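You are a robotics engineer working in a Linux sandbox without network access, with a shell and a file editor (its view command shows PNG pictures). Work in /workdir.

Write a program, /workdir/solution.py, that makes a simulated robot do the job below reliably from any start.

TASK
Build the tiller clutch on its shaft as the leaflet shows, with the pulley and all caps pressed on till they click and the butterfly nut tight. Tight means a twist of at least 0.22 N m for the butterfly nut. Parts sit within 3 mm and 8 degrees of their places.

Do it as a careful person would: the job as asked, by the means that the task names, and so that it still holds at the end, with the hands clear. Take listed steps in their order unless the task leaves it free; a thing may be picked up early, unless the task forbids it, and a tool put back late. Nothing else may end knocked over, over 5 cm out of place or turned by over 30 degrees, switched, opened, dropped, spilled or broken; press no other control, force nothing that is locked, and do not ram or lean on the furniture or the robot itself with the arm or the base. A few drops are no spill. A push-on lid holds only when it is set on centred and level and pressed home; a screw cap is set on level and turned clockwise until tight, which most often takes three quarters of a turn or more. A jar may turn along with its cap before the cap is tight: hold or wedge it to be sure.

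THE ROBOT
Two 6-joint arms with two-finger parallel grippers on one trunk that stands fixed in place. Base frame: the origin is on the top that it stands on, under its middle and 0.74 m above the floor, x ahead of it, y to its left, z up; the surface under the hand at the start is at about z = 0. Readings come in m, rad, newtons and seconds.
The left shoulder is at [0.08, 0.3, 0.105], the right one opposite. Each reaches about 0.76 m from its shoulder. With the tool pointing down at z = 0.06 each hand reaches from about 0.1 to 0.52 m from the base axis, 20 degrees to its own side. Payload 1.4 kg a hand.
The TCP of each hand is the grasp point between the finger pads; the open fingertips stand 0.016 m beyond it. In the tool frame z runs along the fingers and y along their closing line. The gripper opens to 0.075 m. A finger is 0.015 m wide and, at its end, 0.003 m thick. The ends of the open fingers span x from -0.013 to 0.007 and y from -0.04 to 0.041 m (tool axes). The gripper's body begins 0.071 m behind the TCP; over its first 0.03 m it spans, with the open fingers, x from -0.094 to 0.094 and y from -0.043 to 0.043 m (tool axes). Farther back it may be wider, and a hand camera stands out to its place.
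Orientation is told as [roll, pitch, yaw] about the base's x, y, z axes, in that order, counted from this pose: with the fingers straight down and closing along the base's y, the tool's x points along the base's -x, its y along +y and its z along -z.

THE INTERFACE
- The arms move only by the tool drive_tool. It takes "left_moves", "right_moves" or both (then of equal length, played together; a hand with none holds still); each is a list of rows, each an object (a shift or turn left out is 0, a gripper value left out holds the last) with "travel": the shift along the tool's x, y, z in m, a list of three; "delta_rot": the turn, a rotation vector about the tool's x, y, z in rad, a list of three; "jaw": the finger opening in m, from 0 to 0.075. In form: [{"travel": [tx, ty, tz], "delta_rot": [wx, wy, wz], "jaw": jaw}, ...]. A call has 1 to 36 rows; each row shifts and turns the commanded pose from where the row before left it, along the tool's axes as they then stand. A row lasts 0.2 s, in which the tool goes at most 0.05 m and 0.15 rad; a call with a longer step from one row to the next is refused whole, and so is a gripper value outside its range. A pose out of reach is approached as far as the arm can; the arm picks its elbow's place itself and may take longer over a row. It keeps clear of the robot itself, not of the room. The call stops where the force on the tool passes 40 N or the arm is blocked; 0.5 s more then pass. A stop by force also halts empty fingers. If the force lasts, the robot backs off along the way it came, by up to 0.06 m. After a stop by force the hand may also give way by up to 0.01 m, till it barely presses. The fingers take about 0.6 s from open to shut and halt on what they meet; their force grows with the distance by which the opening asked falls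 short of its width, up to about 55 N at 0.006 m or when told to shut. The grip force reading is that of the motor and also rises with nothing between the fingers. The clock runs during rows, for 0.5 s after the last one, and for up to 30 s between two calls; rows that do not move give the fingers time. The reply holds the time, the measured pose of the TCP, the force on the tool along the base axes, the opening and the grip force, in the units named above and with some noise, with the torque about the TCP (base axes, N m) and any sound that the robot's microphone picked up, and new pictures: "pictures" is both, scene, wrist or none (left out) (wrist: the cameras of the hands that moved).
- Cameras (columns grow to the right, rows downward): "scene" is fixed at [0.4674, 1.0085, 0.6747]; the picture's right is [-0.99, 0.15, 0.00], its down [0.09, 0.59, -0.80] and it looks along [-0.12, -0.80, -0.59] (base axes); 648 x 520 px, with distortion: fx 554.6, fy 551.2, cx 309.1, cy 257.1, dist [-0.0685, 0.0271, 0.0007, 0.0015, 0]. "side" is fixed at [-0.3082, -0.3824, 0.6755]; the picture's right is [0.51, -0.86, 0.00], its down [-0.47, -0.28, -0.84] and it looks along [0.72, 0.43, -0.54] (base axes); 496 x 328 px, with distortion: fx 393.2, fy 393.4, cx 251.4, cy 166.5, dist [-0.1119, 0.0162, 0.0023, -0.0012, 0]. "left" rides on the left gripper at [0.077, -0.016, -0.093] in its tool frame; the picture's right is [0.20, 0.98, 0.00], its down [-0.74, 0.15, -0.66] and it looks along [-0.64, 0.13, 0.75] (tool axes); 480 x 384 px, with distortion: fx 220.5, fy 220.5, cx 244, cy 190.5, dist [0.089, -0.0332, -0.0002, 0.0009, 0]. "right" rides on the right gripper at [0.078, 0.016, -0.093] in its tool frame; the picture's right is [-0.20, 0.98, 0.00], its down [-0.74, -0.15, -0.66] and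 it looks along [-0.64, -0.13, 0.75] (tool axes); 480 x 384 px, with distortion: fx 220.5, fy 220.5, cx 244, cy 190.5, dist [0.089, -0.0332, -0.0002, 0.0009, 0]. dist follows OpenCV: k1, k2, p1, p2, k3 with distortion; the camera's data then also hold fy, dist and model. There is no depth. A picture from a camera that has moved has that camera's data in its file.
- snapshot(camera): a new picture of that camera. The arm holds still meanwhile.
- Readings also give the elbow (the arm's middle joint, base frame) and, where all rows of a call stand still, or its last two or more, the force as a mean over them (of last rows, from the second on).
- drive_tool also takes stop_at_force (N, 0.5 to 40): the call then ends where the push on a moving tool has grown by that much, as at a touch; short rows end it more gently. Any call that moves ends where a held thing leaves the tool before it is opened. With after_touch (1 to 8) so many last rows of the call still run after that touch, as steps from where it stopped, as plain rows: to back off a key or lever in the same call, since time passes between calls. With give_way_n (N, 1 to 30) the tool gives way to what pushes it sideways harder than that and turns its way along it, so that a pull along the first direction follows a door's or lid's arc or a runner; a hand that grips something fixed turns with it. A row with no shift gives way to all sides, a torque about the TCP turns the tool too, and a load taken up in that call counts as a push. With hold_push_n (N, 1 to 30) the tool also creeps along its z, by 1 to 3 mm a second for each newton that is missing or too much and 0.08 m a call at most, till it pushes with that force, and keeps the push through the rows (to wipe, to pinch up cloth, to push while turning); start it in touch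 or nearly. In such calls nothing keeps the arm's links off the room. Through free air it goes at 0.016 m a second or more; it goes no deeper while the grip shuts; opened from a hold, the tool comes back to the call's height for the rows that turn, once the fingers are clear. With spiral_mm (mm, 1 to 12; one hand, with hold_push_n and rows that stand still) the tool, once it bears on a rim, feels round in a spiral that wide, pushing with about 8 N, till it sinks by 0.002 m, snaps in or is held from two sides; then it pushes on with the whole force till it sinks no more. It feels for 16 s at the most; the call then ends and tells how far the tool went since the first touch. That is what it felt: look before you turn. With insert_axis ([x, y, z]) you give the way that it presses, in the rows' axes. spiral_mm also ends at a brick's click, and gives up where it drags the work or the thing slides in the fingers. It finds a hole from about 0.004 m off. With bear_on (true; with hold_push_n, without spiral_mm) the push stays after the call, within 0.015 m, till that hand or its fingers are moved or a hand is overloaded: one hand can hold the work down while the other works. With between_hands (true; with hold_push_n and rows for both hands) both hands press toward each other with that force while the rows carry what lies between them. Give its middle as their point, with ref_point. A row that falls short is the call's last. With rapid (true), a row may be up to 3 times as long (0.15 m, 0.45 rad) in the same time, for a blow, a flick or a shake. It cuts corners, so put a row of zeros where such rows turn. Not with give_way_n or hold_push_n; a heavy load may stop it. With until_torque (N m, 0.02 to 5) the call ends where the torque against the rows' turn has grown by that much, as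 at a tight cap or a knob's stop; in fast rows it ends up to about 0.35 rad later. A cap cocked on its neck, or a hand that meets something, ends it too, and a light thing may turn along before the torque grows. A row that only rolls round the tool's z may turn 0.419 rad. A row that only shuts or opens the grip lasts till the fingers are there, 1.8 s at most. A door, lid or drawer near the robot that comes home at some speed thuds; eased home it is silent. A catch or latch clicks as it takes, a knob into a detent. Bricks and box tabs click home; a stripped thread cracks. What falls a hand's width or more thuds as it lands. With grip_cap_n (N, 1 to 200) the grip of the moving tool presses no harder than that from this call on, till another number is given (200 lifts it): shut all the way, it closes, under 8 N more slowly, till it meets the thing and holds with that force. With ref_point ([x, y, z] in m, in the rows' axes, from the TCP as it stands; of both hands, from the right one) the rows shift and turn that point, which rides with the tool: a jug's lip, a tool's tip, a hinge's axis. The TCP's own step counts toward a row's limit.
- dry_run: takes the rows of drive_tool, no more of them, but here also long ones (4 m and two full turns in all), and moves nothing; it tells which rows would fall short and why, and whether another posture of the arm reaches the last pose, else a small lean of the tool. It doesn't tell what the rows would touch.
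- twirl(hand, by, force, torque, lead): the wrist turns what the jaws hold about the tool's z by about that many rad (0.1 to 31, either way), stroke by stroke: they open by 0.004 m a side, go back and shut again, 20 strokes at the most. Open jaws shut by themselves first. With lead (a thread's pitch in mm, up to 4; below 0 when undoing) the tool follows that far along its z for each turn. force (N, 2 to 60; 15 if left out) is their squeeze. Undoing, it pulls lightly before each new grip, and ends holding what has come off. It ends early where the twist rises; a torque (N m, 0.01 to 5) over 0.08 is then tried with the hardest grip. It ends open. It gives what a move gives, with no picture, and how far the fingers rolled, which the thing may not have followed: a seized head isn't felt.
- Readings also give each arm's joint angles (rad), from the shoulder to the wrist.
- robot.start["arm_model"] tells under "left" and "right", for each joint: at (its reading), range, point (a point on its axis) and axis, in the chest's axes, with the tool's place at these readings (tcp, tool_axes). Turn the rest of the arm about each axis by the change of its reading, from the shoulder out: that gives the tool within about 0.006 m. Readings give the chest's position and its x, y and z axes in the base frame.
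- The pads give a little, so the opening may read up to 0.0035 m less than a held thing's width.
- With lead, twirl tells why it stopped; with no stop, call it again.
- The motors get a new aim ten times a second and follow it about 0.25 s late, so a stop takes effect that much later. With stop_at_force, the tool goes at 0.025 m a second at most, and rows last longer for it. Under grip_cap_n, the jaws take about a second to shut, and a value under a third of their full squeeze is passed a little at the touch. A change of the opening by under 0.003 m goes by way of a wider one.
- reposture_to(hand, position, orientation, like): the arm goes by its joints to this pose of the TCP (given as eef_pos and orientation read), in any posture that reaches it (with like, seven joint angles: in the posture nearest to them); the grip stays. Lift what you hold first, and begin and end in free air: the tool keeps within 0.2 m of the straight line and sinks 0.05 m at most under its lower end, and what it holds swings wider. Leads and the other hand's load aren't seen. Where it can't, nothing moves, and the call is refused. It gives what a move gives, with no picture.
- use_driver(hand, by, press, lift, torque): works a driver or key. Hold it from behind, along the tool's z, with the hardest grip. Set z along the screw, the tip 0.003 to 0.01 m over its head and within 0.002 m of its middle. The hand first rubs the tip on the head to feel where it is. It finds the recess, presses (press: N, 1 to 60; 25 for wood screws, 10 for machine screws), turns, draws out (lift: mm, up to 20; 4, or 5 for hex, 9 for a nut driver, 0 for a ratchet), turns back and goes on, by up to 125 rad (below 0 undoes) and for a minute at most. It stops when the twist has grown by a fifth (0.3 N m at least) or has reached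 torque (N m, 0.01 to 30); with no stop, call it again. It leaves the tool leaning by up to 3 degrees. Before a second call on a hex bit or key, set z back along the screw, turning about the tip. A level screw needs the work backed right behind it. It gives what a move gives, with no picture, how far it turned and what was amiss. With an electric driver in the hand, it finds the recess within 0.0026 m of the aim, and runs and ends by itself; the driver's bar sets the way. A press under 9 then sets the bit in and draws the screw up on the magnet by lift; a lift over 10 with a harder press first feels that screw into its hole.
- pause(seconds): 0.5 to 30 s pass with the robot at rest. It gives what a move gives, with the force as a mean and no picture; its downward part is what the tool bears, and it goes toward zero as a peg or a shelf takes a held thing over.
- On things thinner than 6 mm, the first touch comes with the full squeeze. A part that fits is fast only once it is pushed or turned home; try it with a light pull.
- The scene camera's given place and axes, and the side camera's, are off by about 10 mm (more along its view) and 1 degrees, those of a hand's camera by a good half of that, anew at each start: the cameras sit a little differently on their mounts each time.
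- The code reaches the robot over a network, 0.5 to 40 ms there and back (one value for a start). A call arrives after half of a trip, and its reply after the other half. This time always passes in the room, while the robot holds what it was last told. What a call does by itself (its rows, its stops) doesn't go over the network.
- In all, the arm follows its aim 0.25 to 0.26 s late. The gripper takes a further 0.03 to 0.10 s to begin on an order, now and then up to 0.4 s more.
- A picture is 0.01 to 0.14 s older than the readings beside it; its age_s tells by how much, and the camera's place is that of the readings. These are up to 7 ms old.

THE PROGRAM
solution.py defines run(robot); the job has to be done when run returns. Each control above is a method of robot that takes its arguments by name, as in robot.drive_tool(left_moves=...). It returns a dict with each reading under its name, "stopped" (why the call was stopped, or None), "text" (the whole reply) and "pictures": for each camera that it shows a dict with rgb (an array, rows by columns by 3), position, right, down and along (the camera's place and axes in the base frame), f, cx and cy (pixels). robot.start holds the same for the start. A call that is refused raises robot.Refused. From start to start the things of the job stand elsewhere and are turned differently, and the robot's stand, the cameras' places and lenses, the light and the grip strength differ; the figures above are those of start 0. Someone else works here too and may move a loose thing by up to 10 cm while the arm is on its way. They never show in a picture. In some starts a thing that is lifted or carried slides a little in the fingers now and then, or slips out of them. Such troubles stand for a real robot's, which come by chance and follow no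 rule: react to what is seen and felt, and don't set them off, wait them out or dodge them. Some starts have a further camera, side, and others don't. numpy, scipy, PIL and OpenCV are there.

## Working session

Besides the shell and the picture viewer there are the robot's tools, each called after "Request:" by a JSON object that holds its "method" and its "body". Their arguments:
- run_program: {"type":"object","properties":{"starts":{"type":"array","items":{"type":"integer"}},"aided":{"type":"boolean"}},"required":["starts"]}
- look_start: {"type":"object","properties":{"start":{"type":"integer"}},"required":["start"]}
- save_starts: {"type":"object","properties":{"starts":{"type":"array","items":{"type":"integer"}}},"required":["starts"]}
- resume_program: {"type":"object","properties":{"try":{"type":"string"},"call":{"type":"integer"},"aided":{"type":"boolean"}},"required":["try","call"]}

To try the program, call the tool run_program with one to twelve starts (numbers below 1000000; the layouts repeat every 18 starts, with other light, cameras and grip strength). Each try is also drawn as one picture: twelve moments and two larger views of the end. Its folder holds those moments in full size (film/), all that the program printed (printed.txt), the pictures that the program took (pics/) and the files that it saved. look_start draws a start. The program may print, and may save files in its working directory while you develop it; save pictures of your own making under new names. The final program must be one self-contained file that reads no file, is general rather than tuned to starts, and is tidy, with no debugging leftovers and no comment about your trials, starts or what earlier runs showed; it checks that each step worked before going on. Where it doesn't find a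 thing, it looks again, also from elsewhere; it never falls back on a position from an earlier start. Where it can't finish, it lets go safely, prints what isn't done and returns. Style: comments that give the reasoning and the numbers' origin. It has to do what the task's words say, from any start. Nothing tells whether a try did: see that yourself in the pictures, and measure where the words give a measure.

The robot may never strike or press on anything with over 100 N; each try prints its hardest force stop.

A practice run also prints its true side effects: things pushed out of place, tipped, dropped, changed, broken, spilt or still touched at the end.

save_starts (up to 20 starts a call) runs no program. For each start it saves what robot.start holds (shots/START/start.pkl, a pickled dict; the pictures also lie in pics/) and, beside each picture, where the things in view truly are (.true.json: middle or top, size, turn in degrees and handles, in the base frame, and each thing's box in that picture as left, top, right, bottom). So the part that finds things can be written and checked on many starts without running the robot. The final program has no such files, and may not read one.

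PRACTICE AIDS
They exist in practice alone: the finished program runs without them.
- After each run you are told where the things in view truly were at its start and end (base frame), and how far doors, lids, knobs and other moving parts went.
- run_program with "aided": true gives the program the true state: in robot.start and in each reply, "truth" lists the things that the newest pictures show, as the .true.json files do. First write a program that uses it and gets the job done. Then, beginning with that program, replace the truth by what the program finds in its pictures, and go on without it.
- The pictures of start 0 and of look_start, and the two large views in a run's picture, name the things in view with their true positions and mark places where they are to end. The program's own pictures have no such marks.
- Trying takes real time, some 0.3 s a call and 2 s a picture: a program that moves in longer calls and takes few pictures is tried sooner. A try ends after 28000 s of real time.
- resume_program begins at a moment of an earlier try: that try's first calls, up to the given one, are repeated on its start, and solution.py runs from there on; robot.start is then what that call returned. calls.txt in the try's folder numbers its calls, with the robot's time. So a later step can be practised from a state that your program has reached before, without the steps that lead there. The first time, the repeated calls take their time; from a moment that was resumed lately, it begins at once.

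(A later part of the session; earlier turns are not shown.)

```bash
cd /workdir; wc -l src/*.py; cat src/70_bench.py
```

```text
    11 src/00_head.py
     2 src/05_debug.py
   166 src/10_frames.py
    93 src/20_shapes.py
   135 src/25_parts.py
   154 src/27_kinds.py
    28 src/28_steps.py
   131 src/30_views.py
   310 src/40_arm.py
    80 src/50_finding.py
   149 src/55_spotting.py
   180 src/60_room.py
   310 src/70_bench.py
   106 src/80_planning.py
   269 src/85_handling.py
    69 src/86_far.py
    83 src/87_nut.py
    69 src/90_run.py
  2345 total
# --------------------------------------------------------------------------------------------
# What is known of the bench, and the looking that keeps it up to date.
# --------------------------------------------------------------------------------------------

# Wrong shapes get up to 0.75 of a part's usual score.
SURE = 0.8
# A place where something showed is this much likelier to hold a part than one not seen at all.
CLUE = 30


class Bench:
    def __init__(self, robot):
        self.link = Link(robot)
        self.arms = self.link.arms
        # The arms that have got to the base; the lamp or the leaflet may shut one in.
        self.workers = []
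        self.random = np.random.default_rng(1)
        self.calibration, self.leaflet = None, []
        self.things = []
        # The kind of which a part may have fallen, and so may lie anyhow.
        self.dropped = None
        self.sure = SURE
        # For each cell of the map: how likely a part is to be there, and how often it was looked at.
        self.chance, self.looks = np.ones(CELLS.shape[:2]), np.zeros(CELLS.shape[:2])

    @property
    def base(self):
        return self.calibration.base

    def solids(self, but=(), close=False):
        """All there is to keep clear of. Unless close, that takes in parts that weren't seen yet."""
        solids = mast_solids(self.link.daring) + self.leaflet + ([] if close else [slab(35)])
        if self.calibration:
            solids += bench_solids(self.base) + [box(self.base, (-70, 70), (-75, 75), (0, 10))]
            solids += [cylinder(self.base, *post) for post in (BASE_POSTS if close else [(0, 0, 43, 0, 65), (0, 0, 8, 0, SHAFT_TOP)])]
        if self.dropped is DRUM and not close and all(thing.kind is not DRUM for thing in self.things):
            solids.append(cylinder(self.base, 0, 0, 85, 0, SHAFT_TOP + 30))
        return solids + [solid for thing in self.things if thing not in but for solid in thing.solids()]

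    def loose(self, kind=None):
        return [thing for thing in self.things if not thing.fitted and kind in (None, thing.kind.upright)]

    def on_table(self, points, margin=0.0):
        """Whether points lie over the bench, which is 0.85 m by 1.3 m with the base in its middle."""
        return (abs(carry(inverse(self.base), points)[..., :2]) < np.array([0.42, 0.65]) - margin).all(-1)

    def free_seats(self, step):
        """All poses in the room that the next part of a step may end in."""
        taken = [thing.middle for thing in self.things if thing.fitted and thing.kind == step.kind]
        seats = self.base @ step.seats
        seats = seats[[all(apart(seat, pose) > 0.01 for pose in taken) for seat in seats @ step.kind.middle]]
        return seats if step.kind == SHOE else (seats[:, None] @ turn(Z, ROUND)).reshape(-1, 4, 4)

    def travel(self, arm, goal, held=None, margin=TRAVEL_GAP):
        if leeway(goal) < 0 or gaps(arm, goal, [], arm.opening).min() < -3 * MM:
            raise Setback(f"the {arm.side} arm can't get there")
        arm.follow(route(arm, goal, self.solids(but=[held]), held.load() if held else (), margin))

    def make_way_for(self, arm):
        self.park(next(other for other in self.arms if other is not arm))

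    def park(self, arm, margin=TRAVEL_GAP, swing=0.6):
        """Tucks an arm away, turned from the other arm by about swing if there is room."""
        swings = np.arange(-0.2, 1.25, 0.1)
        options = TUCKED + np.outer(swings, [np.sign(FEET[arm.side][Y, 3]), 0, 0, 0, 0, 0])
        room = gaps(arm, options, self.solids(), WIDEST, enough=0.06).min(1)
        goal = options[np.argmax(room - 0.01 * abs(swings - swing))]
        try:
            if abs(goal - arm.q).max() > 0.15:
                self.travel(arm, goal, margin=margin)
        except Setback as setback:
            print(f"One arm stays where it is, as {setback}.")

    def viewpoints(self, arm, point, nearest, farthest, margin, count=120):
        """Random postures whose camera has the point in the half of its picture without fingers."""
        draw = partial(self.random.uniform, size=4000)
        tools = hand_at(draw(-np.pi, np.pi), draw(-0.4, 0.7), draw(-0.6, 0.6))
        distance = nearest + (farthest - nearest) * draw(0, 1) ** 2
        sight = unit(np.c_[draw(-0.3, 0.3), draw(-0.5, -0.35), np.ones(4000)]) * distance[:, None]
        tools[:, :3, 3] = point - carry(tools @ arm.eye, sight[:, None])[:, 0]
        rise = unit((tools @ arm.eye)[:, :3, 3] - point)[:, Z]
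        q = arm.solve(tools)
        q = q[(leeway(q) > 0.1) & (q[:, 2] > 0.6) & (rise > 0.5)][: 3 * count]
        if len(q):
            q = q[gaps(arm, q, self.solids(), WIDEST, enough=margin)[:, 2:].min(1) >= margin][:count]
        return q

    def sights_of_base(self, pictures):
        """The views that show the base, each put in its place by it. The first fixes the base to some centimetres."""
        fixed = [View(picture) for name, picture in pictures.items() if name not in FEET]
        for views, aim in ((fixed, 1 * DEG), ([arm.look(pictures[arm.side]) for arm in self.arms], 4 * DEG)):
            if found := [(view, fit) for view in views if (fit := find_base(view, aim)) and fit.score > 0.42]:
                break
        for view, fit in sorted(found, key=lambda sight: -sight[1].score):
            self.calibration = self.calibration or Calibration(self.arms, fit.pose)
            if apart(fit.pose, self.base) < 0.1:
                doubt = spread(0.01, 0.6 * DEG, inverse(self.base) @ view.pose)
                view.pose = self.base @ inverse(view.fit(base_shape, self.base, doubt, first=fit.pose).pose) @ view.pose
                yield view

    def survey(self):
        """Finds the base and the leaflet roughly. The arms may hide them, so they swing aside till both have shown."""
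        pictures, views, score = self.link.robot.start["pictures"], [], 0
        for arm in self.arms:
            arm.see_own_fingers(pictures[arm.side])
        for swing in (0.6, -0.2, 1.2, 0.2):
            views += self.sights_of_base(pictures)
            if views:
                leaflet, score = find_leaflet(views, self.base)
                self.leaflet = leaflet_solids(leaflet, 35)
            for arm in self.arms:
                self.park(arm, 0.035, swing)
            if score > 0.15:
                break
            pictures = {name: self.link.snapshot(name) for name in pictures}
        if not views:
            raise Setback("the clutch's base is nowhere to be seen")
        for view in views:
            self.notice(view)

    def get_bearings(self):
        """From rough places to exact ones, and to arms whose errors are known."""
        self.survey()
        close_views = []
        # An arm that is shut in gets a second turn, when the leaflet's place is known more closely.
        for arm in 2 * sorted(self.arms, key=lambda arm: apart(FEET[arm.side], self.base)):
            if arm in self.workers:
                continue
            self.make_way_for(arm)
            views = self.calibrate(arm)
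            close_views += views
            if len(views) >= 6:
                self.workers.append(arm)
                leaflet, score = find_leaflet(close_views, self.base)
                if score > 0.3:
                    self.leaflet = leaflet_solids(leaflet, 5)
                for view in views:
                    self.notice(view)
        if not self.workers:
            raise Setback("neither hand's camera gets a good sight of the base")

    def calibrate(self, arm, count=8):
        """Looks at the base from the postures about which the least is known. Gives the good views."""
        views, tries = [], 0
        while len(views) < count and tries < 4 + 2 * len(views):
            tries += 1
            sure = len(views) >= 2
            q = self.viewpoints(arm, self.base[:3, 3] + [0, 0, 0.035], 0.19, 0.45, 0.03 if sure else 0.05)
            if not len(q):
                continue
            try:
                self.travel(arm, q[self.calibration.news(arm, q).argmax()], margin=TRAVEL_GAP if sure else 0.035)
            except Setback as setback:
                print(f"Leaving out a look, as {setback}.")
                continue
            picture = self.link.snapshot(arm.side)
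            if not arm.fingers.score:
                arm.see_own_fingers(picture)
            view = arm.look(picture)
            fit = seek_base(view, self.base, 4 * self.calibration.doubt_in(view) + spread(3 * MM, 0.5 * DEG))
            if fit.score > 0.42 and fit.count > 250:
                self.calibration.add(view, fit)
                views.append(view)
        for view in views:
            view.pose = arm.camera(view.q, view.play)
        return views

    def notice(self, view):
        """Brings what is known of the loose parts up to date from a picture."""
        tint, eye = tints(view), view.pose[:3, 3]
        bare = bare_cells(view, tint)
        for thing in self.loose():
            if bare.flat[cells_from(thing.middle[:3, 3]).argmin()]:
                self.forget(thing)
        self.chance[bare] = np.minimum(self.chance[bare], 1) * 0.05
        screens = self.solids(but=self.loose(), close=True) + [solid for arm in self.arms for solid in foot_solids(arm)]
        kinds, explained = STANDING + fallen_kinds(self.dropped), []
        for outline, hue in patches(view, tint):
            centre = outline.mean(0)
            ray = np.linspace(eye, view.on_level(centre, 0.01)[0], 100)
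            if (
                not self.on_table(ray)[-1]
                or min(distance_to(solid, ray).min() for solid in screens) < 0
                or any(cv2.pointPolygonTest(other, centre.tolist(), False) > 0 for other in explained)
            ):
                continue
            thing = recognise(view, outline, hue, kinds) if length(ray[-1] - eye) < SIGHT else None
            if thing and thing.merit > self.sure:
                explained.append(outline)
                for found in [thing] + (washers_on(view, thing) if thing.kind is BOARD else []):
                    self.enter(found, length(ray[-1] - eye))
            elif all(distance_to(solid, ray).min() > 5 * MM for known in self.loose() for solid in known.solids()):
                self.chance[cells_from(ray[-1]) < 0.015] = CLUE

    def comb_for_dropped(self, view):
        """Seeks a dropped part on and against other things, where it doesn't show as a patch of its own."""
        tint, eye, solids = tints(view), view.pose[:3, 3], self.solids(close=True)
        steps = np.arange(-0.3, 0.3, 2.5 * MM)
        places = np.transpose(combinations(eye[X] + steps, eye[Y] + steps, [0.0]))
        for top, solid in sorted(((solid.pose[Z, 3] + solid.half[Z], solid) for solid in solids), key=lambda level: level[0]):
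            if top < 0.1 and solid.half[X] + solid.rounding > 0.0105:
                places[distance_to(solid, places * [1, 1, 0] + [0, 0, top - MM]) < 0, Z] = top
        marked = not_table(tint) if self.dropped.hue == GREY else coloured(tint)
        marked = cv2.dilate(marked * view.clear, np.ones((15, 15)))
        pixels = view.pixels(shift(z=5 * MM), places.reshape(len(steps), -1, 3))
        places = places[(sample(marked, pixels).ravel() > 0) & (length(places - eye) < 0.33) & self.on_table(places)]
        matches = slumped_drums(view, self.base) if self.dropped is DRUM else []
        # The edges of what is known to be there must not count for it.
        view = copy(view)
        view.clear, shown = view.clear.copy(), self.base_in(view) @ inverse(self.base)
        for shape, pose in [(base_shape, self.base)] + [(thing.kind.shape, thing.pose) for thing in self.things]:
            for pixel in view.pixels(shown @ pose, view.edges(shape, pose)[:, :3]):
                cv2.circle(view.clear, np.int32(np.round(pixel)).tolist(), 2, 0, -1)
        matches += [
            thing
            for kind in STANDING + FALLEN
            if kind.upright is self.dropped
            for thing in comb(view, kind, places)
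            if min(distance_to(solid, np.linspace(eye, thing.middle[:3, 3], 100)).min() for solid in solids) > -MM
        ]
        matches.sort(key=lambda thing: -thing.merit)
        # The smaller parts don't stay leaning.
        found = best_of(matches + [leaning(view, thing) for thing in matches[:10] if thing.kind.holds[0].width > 0.025])
        if found and found.merit > self.sure:
            note("comb", view, found.kind.shape, found.pose, Fit(found.pose, 0, 0, found.merit, 0))  #D
            found.merit -= length(found.middle[:3, 3] - eye)
            self.things.append(found)

    def enter(self, found, distance):
        """Notes a part. Two can't be in one place, so there the nearer and clearer sight of it wins."""
        if found.merit < self.sure:
            return
        found.merit -= distance
        for thing in self.loose():
            room = max(0.018, 0.8 * min(thing.kind.holds[0].width, found.kind.holds[0].width))
            if (thing.kind is BOARD) == (found.kind is BOARD) and apart(thing.middle, found.middle) < room:
                if found.merit > thing.merit:
                    thing.kind, thing.merit = found.kind, found.merit
                    thing.move_to(found.pose)
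                return
        self.things.append(found)

    def forget(self, thing, way=()):
        """A part isn't where it was; most likely it is near there, or near the way that it was carried."""
        self.things.remove(thing)
        distance = np.min([cells_from(pose[:3, 3]) for pose in [thing.middle, *way]], 0)
        self.chance += 0.02 + 3 * np.exp(-((distance / 0.12) ** 2))
        self.chance[cells_from(thing.middle[:3, 3]) < 0.015] = CLUE
        self.looks[:] = 0

    def look_at(self, point, whim):
        """A look from close by and from 60 degrees up, where shapes show best, by the nearer arm if it can.

        The greater whim is, the more the side that it looks from is left to chance.
        """
        for arm in sorted(self.workers, key=lambda arm: length(FEET[arm.side][:3, 3] - point) + whim * self.random.normal()):
            self.make_way_for(arm)
            q = self.viewpoints(arm, point, 0.23, SIGHT, TRAVEL_GAP)
            if len(q):
                sight = arm.camera(q)[:, :3, 3] - point
                cost = length(sight) + 0.4 * abs(unit(sight)[:, Z] - 0.86) + 0.03 * length(q - arm.q)
                self.travel(arm, q[np.argmin(cost + whim * unit(sight)[:, :2] @ self.random.normal(size=2))])
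                arm.set_jaw(WIDEST)
                return arm.look()
        raise Setback("no camera gets there")

    def search(self, wanted, looks):
        """Looks where a part is likeliest to be, till there are as many loose ones as wanted."""
        points = CELLS.reshape(-1, 3) + [0, 0, 5 * MM]
        reach = np.min([cells_from(FEET[arm.side][:3, 3]) for arm in self.workers], 0)
        within = (self.on_table(CELLS, 0.03) & (reach < 0.8)) * np.exp(-((cells_from(self.base[:3, 3]) / 0.35) ** 2))
        for _ in range(looks):
            if all(len(self.loose(kind)) >= count for kind, count in wanted.items()):
                return
            # Only a dropped part can be on or against the base and the other parts.
            taken = mast_solids(0) + self.leaflet if self.dropped in wanted else self.solids(close=True)
            taken += [solid for arm in self.arms for solid in foot_solids(arm)]
            free = np.min([distance_to(solid, points) for solid in taken], 0).reshape(within.shape)
            promise = self.chance * within * np.clip(0.2 + free / 0.035, 0, 1) ** 2 * 0.1**self.looks
            cell = cv2.GaussianBlur(promise, (0, 0), 5).argmax()
            whim = 0.07 * self.looks.flat[cell]
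            self.looks[cells_from(points[cell]) < 0.06] += 1
            print("search", points[cell][:2].round(2), [k.name for k, c in wanted.items() if len(self.loose(k)) < c])  #D
            try:
                view = self.look_at(points[cell], whim)
            except Setback as setback:
                print(f"Leaving out a look, as {setback}.")
                continue
            self.notice(view)
            if self.dropped in wanted and not self.loose(self.dropped):
                self.comb_for_dropped(view)

    def find(self, kind):
        """Makes sure that a loose part of a kind is known; if need be it allows for a fall, then for a poorer sight."""
        self.search({kind: 1}, 8)
        for self.sure in (SURE, 0.85 * SURE):
            if not self.loose(kind):
                self.dropped = kind
                self.looks = np.minimum(self.looks, 1)
                self.search({kind: 1}, 20)
        self.sure = SURE
        if not self.loose(kind):
            raise Setback(f"no {kind.name} is to be seen")

    def base_in(self, view):
        """The base as this picture shows it, which takes out what the arm's model errs by here."""
        posts = [post for thing in self.things for post in posts_in(self.base, thing.pose, thing.kind.posts)]
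        fit = view.fit(partial(base_shape, posts=posts), self.base, 4 * self.calibration.doubt_in(view), (3, 2, 2))
        note("base", view, partial(base_shape, posts=posts), self.base, fit)  #D
        return fit.pose if fit.score > 0.4 else self.base
```

```bash
cd /workdir; cat src/90_run.py; cat dev/ed.py
```

```text
# --------------------------------------------------------------------------------------------
# The job.
# --------------------------------------------------------------------------------------------

ATTEMPTS = 24
# Besides setbacks: a pose out of reach is NaN and a hidden shape is empty, which the libraries may refuse.
TROUBLES = (Setback, ValueError, IndexError, ArithmeticError, cv2.error)


def attempt(errand, failures):
    """Whether an errand went through without a setback."""
    try:
        errand.carry_out()
        return True
    except TROUBLES as setback:
        __import__("traceback").print_exc(file=__import__("sys").stdout) if not isinstance(setback, Setback) else 0  #D
        print(f"Trying again, as {setback}.")
        failures.append(errand.arm)
        errand.recover()
        return False


def fit_part(bench, step):
    """Gets one part of a step onto its seat, with a fresh start after each setback or detour."""
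    failures = []
    for _ in range(ATTEMPTS):
        if len(failures) > 2:
            bench.dropped = step.kind
        bench.find(step.kind)
        bench.link.daring = min(4 * len(failures), 12)
        work, plan = Errand, choose_grasp(bench, step, failures)
        if not np.isfinite(plan.strain):
            work, plan = Sweep, choose_sweep(bench, plan.thing, failures)
        note("plan", step.kind.name, plan.arm.side, "F%d" % FALLEN.index(plan.thing.kind) if plan.thing.kind in FALLEN else "", round(plan.strain, 1), np.round(np.pi - lean_of(plan.grasp), 1).max(), plan.thing.pose[:2, 3].round(3))  #D
        if not np.isfinite(plan.strain):
            print(f"Looking again, as no hand gets at the {step.kind.name} where it seems to lie.")
            failures.append(None)
            bench.forget(plan.thing)
        else:
            attempt(work(bench, step, plan), failures)
        if plan.thing.fitted:
            return plan.thing
    raise Setback(f"the {step.kind.name} didn't go on in {ATTEMPTS} attempts")


def tighten(bench, nut, step):
    failures = []
    while not attempt(Tightening(bench, step, choose_stroke(bench, nut, failures)), failures):
        if len(failures) == 4:
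            raise Setback("the butterfly nut can't be got tight on its seat")


def run(robot):
    bench, undone = Bench(robot), list(STEPS)
    try:
        bench.get_bearings()
        bench.search({step.kind: len(step.seats) for step in STEPS}, 20)
        for step in STEPS:
            parts = [fit_part(bench, step) for _ in step.seats]
            if step.kind is NUT:
                tighten(bench, parts[0], step)
            undone.remove(step)
        popped = sum(step.clicks * len(step.seats) for step in STEPS) - bench.link.clicks
        print(f"Not done: {popped} of the pressed parts popped off again." if popped > 0 else "The clutch is built.")
    except TROUBLES as setback:
        __import__("traceback").print_exc(file=__import__("sys").stdout) if not isinstance(setback, Setback) else 0  #D
        print(f"Stopping, as {setback}. Not done: {', '.join(step.kind.name for step in undone)}.")
    for arm in bench.arms:
        bench.make_way_for(arm)
import glob
def F(f): return glob.glob('/workdir/src/'+f+'*')[0]
def sub(f,a,b,n=1):
    s=open(F(f)).read(); assert a in s,(f,a); open(F(f),'w').write(s.replace(a,b) if n==0 else s.replace(a,b,n))
def span(f,a,z,b):
    """replace from a up to (not including) z; z=None: to the end"""
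    s=open(F(f)).read(); i=s.index(a); j=s.index(z,i+1) if z else len(s); open(F(f),'w').write(s[:i]+b+s[j:])
```

```bash
cd /workdir; cat src/55_spotting.py src/60_room.py
```

```text
# Farther from a hand's camera than this, a pin cap is under 8 pixels wide.
SIGHT = 0.4
# The table as a map, as far as the arms reach.
CELL = 0.005
CELLS = np.dstack(np.meshgrid(np.arange(-0.2, 0.9, CELL), np.arange(-0.95, 0.95, CELL), 0, indexing="ij"))


def cells_from(point):
    return length(CELLS[..., :2] - point[:2])


def not_table(tint):
    """Shiny sides mirror the table's blue, but the drum's are darker than any shadow."""
    return (tint[..., 1] > 0.1) | (tint[..., 0] < -1.0)


def coloured(tint):
    return tint[..., 1] > 0.6


def bare_cells(view, tint):
    """The cells that a picture shows to be empty for 15 mm around."""
    bare = cv2.erode(~not_table(tint) * view.clear, np.ones((3, 3)))
    bare = sample(bare, view.pixels(np.eye(4), CELLS), cv2.INTER_NEAREST)
    bare[length(CELLS - view.pose[:3, 3]) > 2.5 * MM * view.focal[0]] = 0
    return cv2.erode(bare, np.ones((7, 7))) > 0


def patches(view, tint):
    """The outline and hue of each patch that isn't table, and of each coloured patch among them."""
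    for mask in (not_table(tint), coloured(tint)):
        mask = cv2.morphologyEx(mask * view.clear, cv2.MORPH_CLOSE, np.ones((3, 3)))
        count, labels, sizes, _ = cv2.connectedComponentsWithStats(mask)
        for label in range(1, count):
            if 15 < sizes[label, cv2.CC_STAT_AREA] < mask.size / 5:
                patch = labels == label
                _, warm, red = np.percentile(tint[patch], 70, axis=0)
                hue = RED if red > 0.55 and red > 0.6 * warm else YELLOW if warm > 0.65 else GREY
                yield cv2.convexHull(np.float32(np.argwhere(patch)[:, ::-1]))[:, 0], hue


def rests_of(kind):
    """The poses that a part may have on the table, but for its place."""
    return turn(Z, np.arange(0, 2 * np.pi / len(kind.alike), 15 * DEG))


def refit(view, kind, guess, reach, sag=1 * MM):
    """A resting part as the picture shows it, up to reach (m) from the guess. It is level if the guess is.

    Its merit is 1 for the usual score, with four fifths of its edges in sight or at least 150 points of them.
    """
    step = 1.2 * length((guess - view.pose)[:3, 3]) / view.focal[0]
    steps = np.arange(-(reach // step), reach / step) * step
    poses = shift(*combinations(steps, steps)) @ guess
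    # The camera's height is unsure by the arm's sag, so the fit may leave the table by that; a part on its side may rock.
    doubt, reaches = spread([0.02, 0.02, sag], [0.1 if kind.turns == 1 else 0.004, 0.004, 0.15], kind.middle), (3, 2, 2)
    if askew := lean_of(guess) > 0.001:
        doubt, reaches = spread([0.02, 0.02, 3 * MM], 0.2, kind.middle), (4, 3, 3, 2, 2)
    fit = view.fit(kind.shape, guess, doubt, reaches, poses[view.scan(kind.shape, poses).argmax()])
    merit = fit.score / kind.par * min(1, fit.count / np.clip(0.8 * len(view.edges(kind.shape, fit.pose)), 1, 150))
    # A cap's outline is much the same either way round, so its mouth has to tell.
    if kind.upright in (PIN_CAP, THREAD_CAP):
        reverse = fit.pose @ kind.middle @ turn(Y, np.pi) @ inverse(kind.middle)
        merit += hollowness(view, kind, fit.pose) - 2 * max(hollowness(view, kind, reverse), 0)
    if askew:
        return Thing(kind, fit.pose, 0.95 * merit)
    level = inverse(guess) @ shift(*(guess @ kind.middle)[:3, 3])
    x, y, *_, yaw = between(guess @ level, fit.pose @ level)
    return Thing(kind, guess @ level @ flat(x, y, yaw) @ inverse(level), merit)


def hollowness(view, kind, pose):
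    """From -0.2 for a closed end to 0.2 for a hole, where a cap has its mouth; 0 if that is out of sight.

    A mouth is darker than its rim by 40 % or so.
    """
    edges = view.edges(kind.shape, pose)
    mouth = edges[edges[:, 6] == MOUTH, :3]
    if not len(mouth):
        return 0.0
    pixels = view.pixels(pose, mouth.mean(0) + np.multiply.outer([0.55, 1.3], mouth - mouth.mean(0)))
    inside, rim = sample(view.colours, pixels)[..., 0] + 1
    return np.clip(0.8 - np.percentile(inside, 35) / np.median(rim), -0.2, 0.2) * view.shows(pixels).all()


def recognise(view, outline, hue, kinds):
    """The part that explains a patch best, out of some kinds; or None."""
    centre = (outline.min(0) + outline.max(0)) / 2
    guesses = []
    for kind in (kind for kind in kinds if kind.hue == hue):
        for rest in rests_of(kind):
            middle = (rest @ kind.middle)[:3, 3]
            pose = shift(*(view.on_level(centre, middle[Z])[0] - middle)) @ rest
            own = cv2.convexHull(np.float32(view.pixels(pose, view.edges(kind.shape, pose)[:, :3])))[:, 0]
            miss = centre - (own.min(0) + own.max(0)) / 2
            shared = cv2.intersectConvexConvex(own + miss, outline)[0]
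            pose = shift(*(view.on_level(centre + miss, middle[Z])[0] - middle)) @ rest
            size = np.ptp(own, axis=0).max() * length((pose - view.pose)[:3, 3]) / view.focal[0]
            guesses.append((shared / (cv2.contourArea(own) + cv2.contourArea(outline) - shared), kind, pose, size))
    guesses = sorted((guess for guess in guesses if guess[0] > 0.35 and guess[3] < 0.3), key=lambda guess: -guess[0])
    # The six best are tried, and the likeliest part in all ways that it may lie with much the same outline.
    guesses[6:] = [guess for guess in guesses[6:] if guess[1].upright is guesses[0][1].upright and guess[0] > guesses[0][0] - 0.15]
    return best_of(refit(view, kind, pose, 3 * MM + size / 6) for _, kind, pose, size in guesses)


def likeliest(view, kind, families):
    """Out of families of like poses: the best pose of each of the eight best."""
    scores = [view.scan(kind.shape, poses, 1.6) for poses in families]
    return [families[i][scores[i].argmax()] for i in np.argsort([-score.max() for score in scores])[:8]]


def comb(view, kind, places):
    """The best matches of a part at any of some places, which are tried patch by patch."""
    tiles = np.unique(places[:, :2] // 0.08, axis=0, return_inverse=True)[1].ravel()
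    rests = rests_of(kind) @ shift(-kind.middle[X, 3])
    families = [shift(*places[tiles == tile].T) @ rest for tile in np.unique(tiles) for rest in rests]
    return [refit(view, kind, pose, 4 * MM) for pose in likeliest(view, kind, families)]


def leaning(view, thing):
    """A rough match refitted as a part that leans on something 10 mm high, like the base's plate."""
    sight, kind = (view.pose - thing.middle)[:3, 3], thing.kind
    tilts = turn(Z, ROUND[::6]) @ turn(Y, 0.35) @ turn(Z, -ROUND[::6])
    poses = shift(*sight * 5 * MM / sight[Z]) @ thing.middle @ tilts @ inverse(kind.middle)
    return best_of(refit(view, kind, pose, 6 * MM) for pose in poses)


def slumped_drums(view, base):
    """The best matches of a drum that has fallen onto the base, which tips it away from the shaft.

    Its rim then stands on the plate or on the shoes, or it hangs on the shaft, or the shaft is in its bore.
    """
    out, aside, rise = combinations(np.arange(0, 116, 4), (-8, -3, 3, 8), (-4, 0, 4))
    threaded = base @ shift(z=np.arange(ROTOR_TOP, SHAFT_TOP - 20, 2) * MM)
    families = [threaded]
    for heading, tip in zip(*combinations(ROUND[::2], np.arange(10, 70, 10) * DEG)):
        on_rim = 48.5 * np.sin(tip) + 25 * np.cos(tip)
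        for z, able in ((on_rim + 4, out > 50), (on_rim + 58, out < 40), (SHAFT_TOP - out * np.tan(tip), out < 45)):
            places = shift(out * MM, aside * MM, (z + rise) * MM)[able]
            families.append(base @ turn(Z, heading) @ places @ turn(Y, tip) @ inverse(DRUM.middle))
    return [refit(view, DRUM, pose, 4 * MM) for pose in likeliest(view, DRUM, families)]


def best_of(things):
    return max(things, key=lambda thing: thing.merit, default=None)


def washers_on(view, board):
    return [best_of(refit(view, kind, peg, 5 * MM) for kind in (THRUST_WASHER, TOP_WASHER)) for peg in board.pose @ PEGS]
# --------------------------------------------------------------------------------------------
# Keeping clear. The arms are sets of balls; all else is boxes with rounded upright edges.
# --------------------------------------------------------------------------------------------

Solid = namedtuple("Solid", "pose half rounding")

# On free moves the soft arm strays up to 12 mm from its path.
TRAVEL_GAP = 0.02


def box(pose, xs, ys, zs):
    """A box between these limits (mm) in the frame pose."""
    limits = np.array([xs, ys, zs]) * MM
    return Solid(pose @ shift(*limits.mean(1)), np.ptp(limits, axis=1) / 2, 0.0)


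def cylinder(pose, x, y, radius, low, high):
    return box(pose, (x, x), (y, y), (low, high))._replace(rounding=radius * MM)


def distance_to(solid, points):
    beyond = abs(carry(inverse(solid.pose), points)) - solid.half
    sideways = length(np.maximum(beyond[:, :2], 0)) + np.minimum(beyond[:, :2].max(1), 0) - solid.rounding
    beyond = np.c_[sideways, beyond[:, Z]]
    return length(np.maximum(beyond, 0)) + np.minimum(beyond.max(1), 0)


def mast_solids(daring):
    """The mast that leans back between the arms."""
    return [
        cylinder(np.eye(4), 0, 0, 52 - daring / 4, 0, 35),
        cylinder(np.eye(4), 0, 0, 42 - daring, 0, 90),
        cylinder(shift(z=0.07) @ turn(Y, -MAST_LEAN), 0, 0, 28 - daring, 0, 700),
    ]


MAST_LEAN = 17 * DEG


def slab(top):
    """The table, and all over it up to this height (mm)."""
    return box(np.eye(4), (-2000, 2000), (-2000, 2000), (-1000, top))


def foot_solids(arm):
    """An arm's foot and its plate, as large as the robot's own guard against itself takes them."""
    foot = FEET[arm.side]
    return [cylinder(foot, 0, 0, 70 - arm.link.daring, -105, 22), box(foot, (-45, 45), (-112, 112), (-105, -45))]


def bench_solids(base):
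    """The wall and its lamp. The base is bolted to the bench, so they are measured from it."""
    lamp = base @ shift(0.25, -0.33, 0.4) @ turn(Y, -62 * DEG)
    return [
        box(base, (440, 1500), (-2000, 2000), (0, 2000)),
        cylinder(lamp, 0, 0, 100, -30, 65),
        box(base, (260, 440), (-420, -240), (305, 470)),
    ]


def leaflet_solids(leaflet, spare):
    """The sheet and its foot, with so many mm to spare."""
    sides = (-210 - spare, 210 + spare)
    return [
        box(leaflet @ SHEET, sides, (-3, SHEET_HEIGHT + 3), (-4 - 1.5 * spare, 0.7 * spare)),
        box(leaflet, sides, (-97, 97), (0, 8)),
    ]


def link_balls(arm, opening):
    """For each link, balls (x, y, z, radius) that cover it with some 5 mm to spare.

    The fingers get nothing to spare, since they have to go close to things.
    """
    upper = [(0, 0, z, 46) for z in (20, 70, 120, 170, 220)] + [(0, 0, 264, 54)]
    fore = [(-35, 0, 30, 50)] + [(-60, 0, z, 42) for z in (65, 100, 135, 170, 205)]
    wrist = [(0, 0, 0, 49), (0, 0, 37, 40), (-50, 0, 45, 38), (-68, 0, 74, 46)]
    hand = [(0, 0, z, 35) for z in (0, 28, 56)]
    side = np.sign(arm.mount[Y, 3])
    tool = [(x, y, -76, 18) for x in (-82, -58, -33, -8) for y in (-33, -11, 11, 33)]
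    tool += [(x, side * (6 + x / 8), -114, 14) for x in (0, 22, 44, 66)] + [(89, side * 18, -107, 23)]
    sections = finger_corners(opening, np.array([14.4, 10, 5, 0, -7, -14, -22, -31, -42, -55]))[0] / MM
    for (front, inner, z), (_, outer, _), (back, _, _), _ in sections:
        radius = (outer - inner) / 2
        for x in np.linspace(front - radius, back + radius, 2 + int((front - back) / max(12, 3 * radius))):
            tool += [(x, sign * (inner + radius), z, radius) for sign in (1, -1)]
    return [np.array(balls) * MM for balls in (upper, fore, wrist, hand, tool)]


# Where the balls of the tool and of its fingers begin, in the list of all.
TOOL_BALLS, FINGER_BALLS = 19, 40


def balls_at(arm, q, opening, load=()):
    """The centres (posture, ball, xyz) and radii of an arm's balls; load is points in the tool's frame."""
    balls = link_balls(arm, opening)
    balls[-1] = np.r_[balls[-1], np.c_[np.reshape(load, (-1, 3)), np.zeros(len(load))]]
    centres = [carry(frame, own[:, :3]) for frame, own in zip(arm.frames(np.reshape(q, (-1, 6))), balls)]
    return np.concatenate(centres, 1), np.concatenate(balls)[:, 3]


def gaps(arm, q, solids, opening, load=(), enough=0.04, alone=False):
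    """How far each ball stays from the solids and, unless alone, the other arm, up to enough."""
    centres, radii = balls_at(arm, q, opening, load)
    points, sizes = centres.reshape(-1, 3), np.tile(radii, len(centres))
    gap = np.full(len(points), enough)
    other = next(one for one in arm.link.arms if one is not arm)
    for solid in solids + foot_solids(other):
        reach = abs(solid.pose[:3, :3]) @ (solid.half + [solid.rounding, solid.rounding, 0]) + enough
        near = np.arange(len(points))
        for axis in (Z, Y, X):
            near = near[abs(points[near, axis] - solid.pose[axis, 3]) < reach[axis] + sizes[near]]
        gap[near] = np.minimum(gap[near], distance_to(solid, points[near]) - sizes[near])
    others, other_radii = balls_at(other, other.q, other.opening)
    near = np.flatnonzero(((points > others.min(1) - 0.15) & (points < others.max(1) + 0.15)).all(1))
    for size in () if alone else (0.025, 0.055):
        tree = cKDTree(others[0][(other_radii > 0.025) == (size > 0.025)])
        gap[near] = np.minimum(gap[near], tree.query(points[near], distance_upper_bound=0.15)[0] - size - sizes[near])
    gap = gap.reshape(centres.shape[:2])
    # The shoulder stays where it is, whatever is near it.
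    gap[:, 0] = enough
    # The hand must also keep off its own upper arm and the foot under it.
    hand = centres[:, 16:]
    foot = np.min([distance_to(solid, hand.reshape(-1, 3)) for solid in foot_solids(arm)], 0).reshape(hand.shape[:2])
    axis = centres[:, 5:6] - centres[:, :1]
    share = np.clip(((hand - centres[:, :1]) * axis).sum(-1) / np.square(axis).sum(-1), 0, 1)
    upper = length(hand - centres[:, :1] - share[..., None] * axis) - radii[0]
    gap[:, 16:] = np.minimum(gap[:, 16:], np.minimum(foot, upper) - radii[16:])
    return gap


def route(arm, goal, solids, load=(), margin=TRAVEL_GAP):
    """Postures that lead clear of everything to the goal: the shortest way through a random net.

    Where an end lies closer to something than the margin, the way has to lead away from it.
    """
    opening = max(arm.opening, arm.jaw)
    ends = np.array([arm.q, goal])
    end_gaps = gaps(arm, ends, solids, opening, load)

    def clear(q):
        need = end_gaps - 2 * MM + 0.03 * abs(q[:, None] - ends).max(-1, keepdims=True)
        able = leeway(q) > min(leeway(ends).min(), 0.05) - 0.01
        return able & (gaps(arm, q, solids, opening, load) >= np.minimum(margin, need.min(1))).all(1)

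    if clear(densely(ends, 0.03)).all():
        return ends[1:]
    # The likeliest ways out of a tight place are straight up and straight back.
    tools, far = arm.frames(ends)[-1], np.array([[0.02], [0.05], [0.09], [0.14]])
    back = unit((FEET[arm.side] - tools)[:, :2, 3]).T[:, None]
    exits = arm.solve(np.r_[shift(z=far) @ tools, shift(*far * back) @ tools]).reshape(-1, 6)
    random = np.random.default_rng(0)
    for count, scatter in ((60, 0.25), (120, 0.6)):
        share = np.clip(random.uniform(-0.4, 1.4, (count, 1)), 0, 1)
        nodes = ends[0] + share * (ends[1] - ends[0])
        nodes[:, 1:5] += random.uniform(0, 1, (count, 1)) ** 2 * (TUCKED - nodes)[:, 1:5]
        nodes += random.normal(size=nodes.shape) * random.uniform(0, scatter, (count, 1))
        nodes = np.r_[exits, nodes]
        nodes = nodes[leeway(nodes) > 0.08]
        nodes = np.r_[ends, nodes[clear(nodes) & (nodes[:, 2] < 2.9) & (nodes[:, 2] > 0.5)]]
        cost, proven = length((nodes[:, None] - nodes) * JOINT_COSTS) + 0.05, set()
        while np.isfinite((found := dijkstra(cost, indices=1, return_predecessors=True))[0][0]):
            path = [0]
            while path[-1] != 1:
                path.append(found[1][path[-1]])
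            for a, b in zip(path, path[1:]):
                if (a, b) not in proven and not clear(densely(nodes[[a, b]], 0.03)).all():
                    cost[a, b] = cost[b, a] = np.inf
                    break
                proven.add((a, b))
            else:
                return nodes[path[1:]]
    if margin > TRAVEL_GAP / 2:
        return route(arm, goal, solids, load, margin / 2)
    raise Setback(f"the {arm.side} arm finds no clear way")


# Drawn in and up: the hand passes over the leaflet, and stays within 0.25 m of the arm's foot.
TUCKED = np.array([0, -0.55, 1.55, 1.4, 0, 0])
JOINT_COSTS = np.array([1, 1, 0.8, 0.6, 0.5, 0.4])
```

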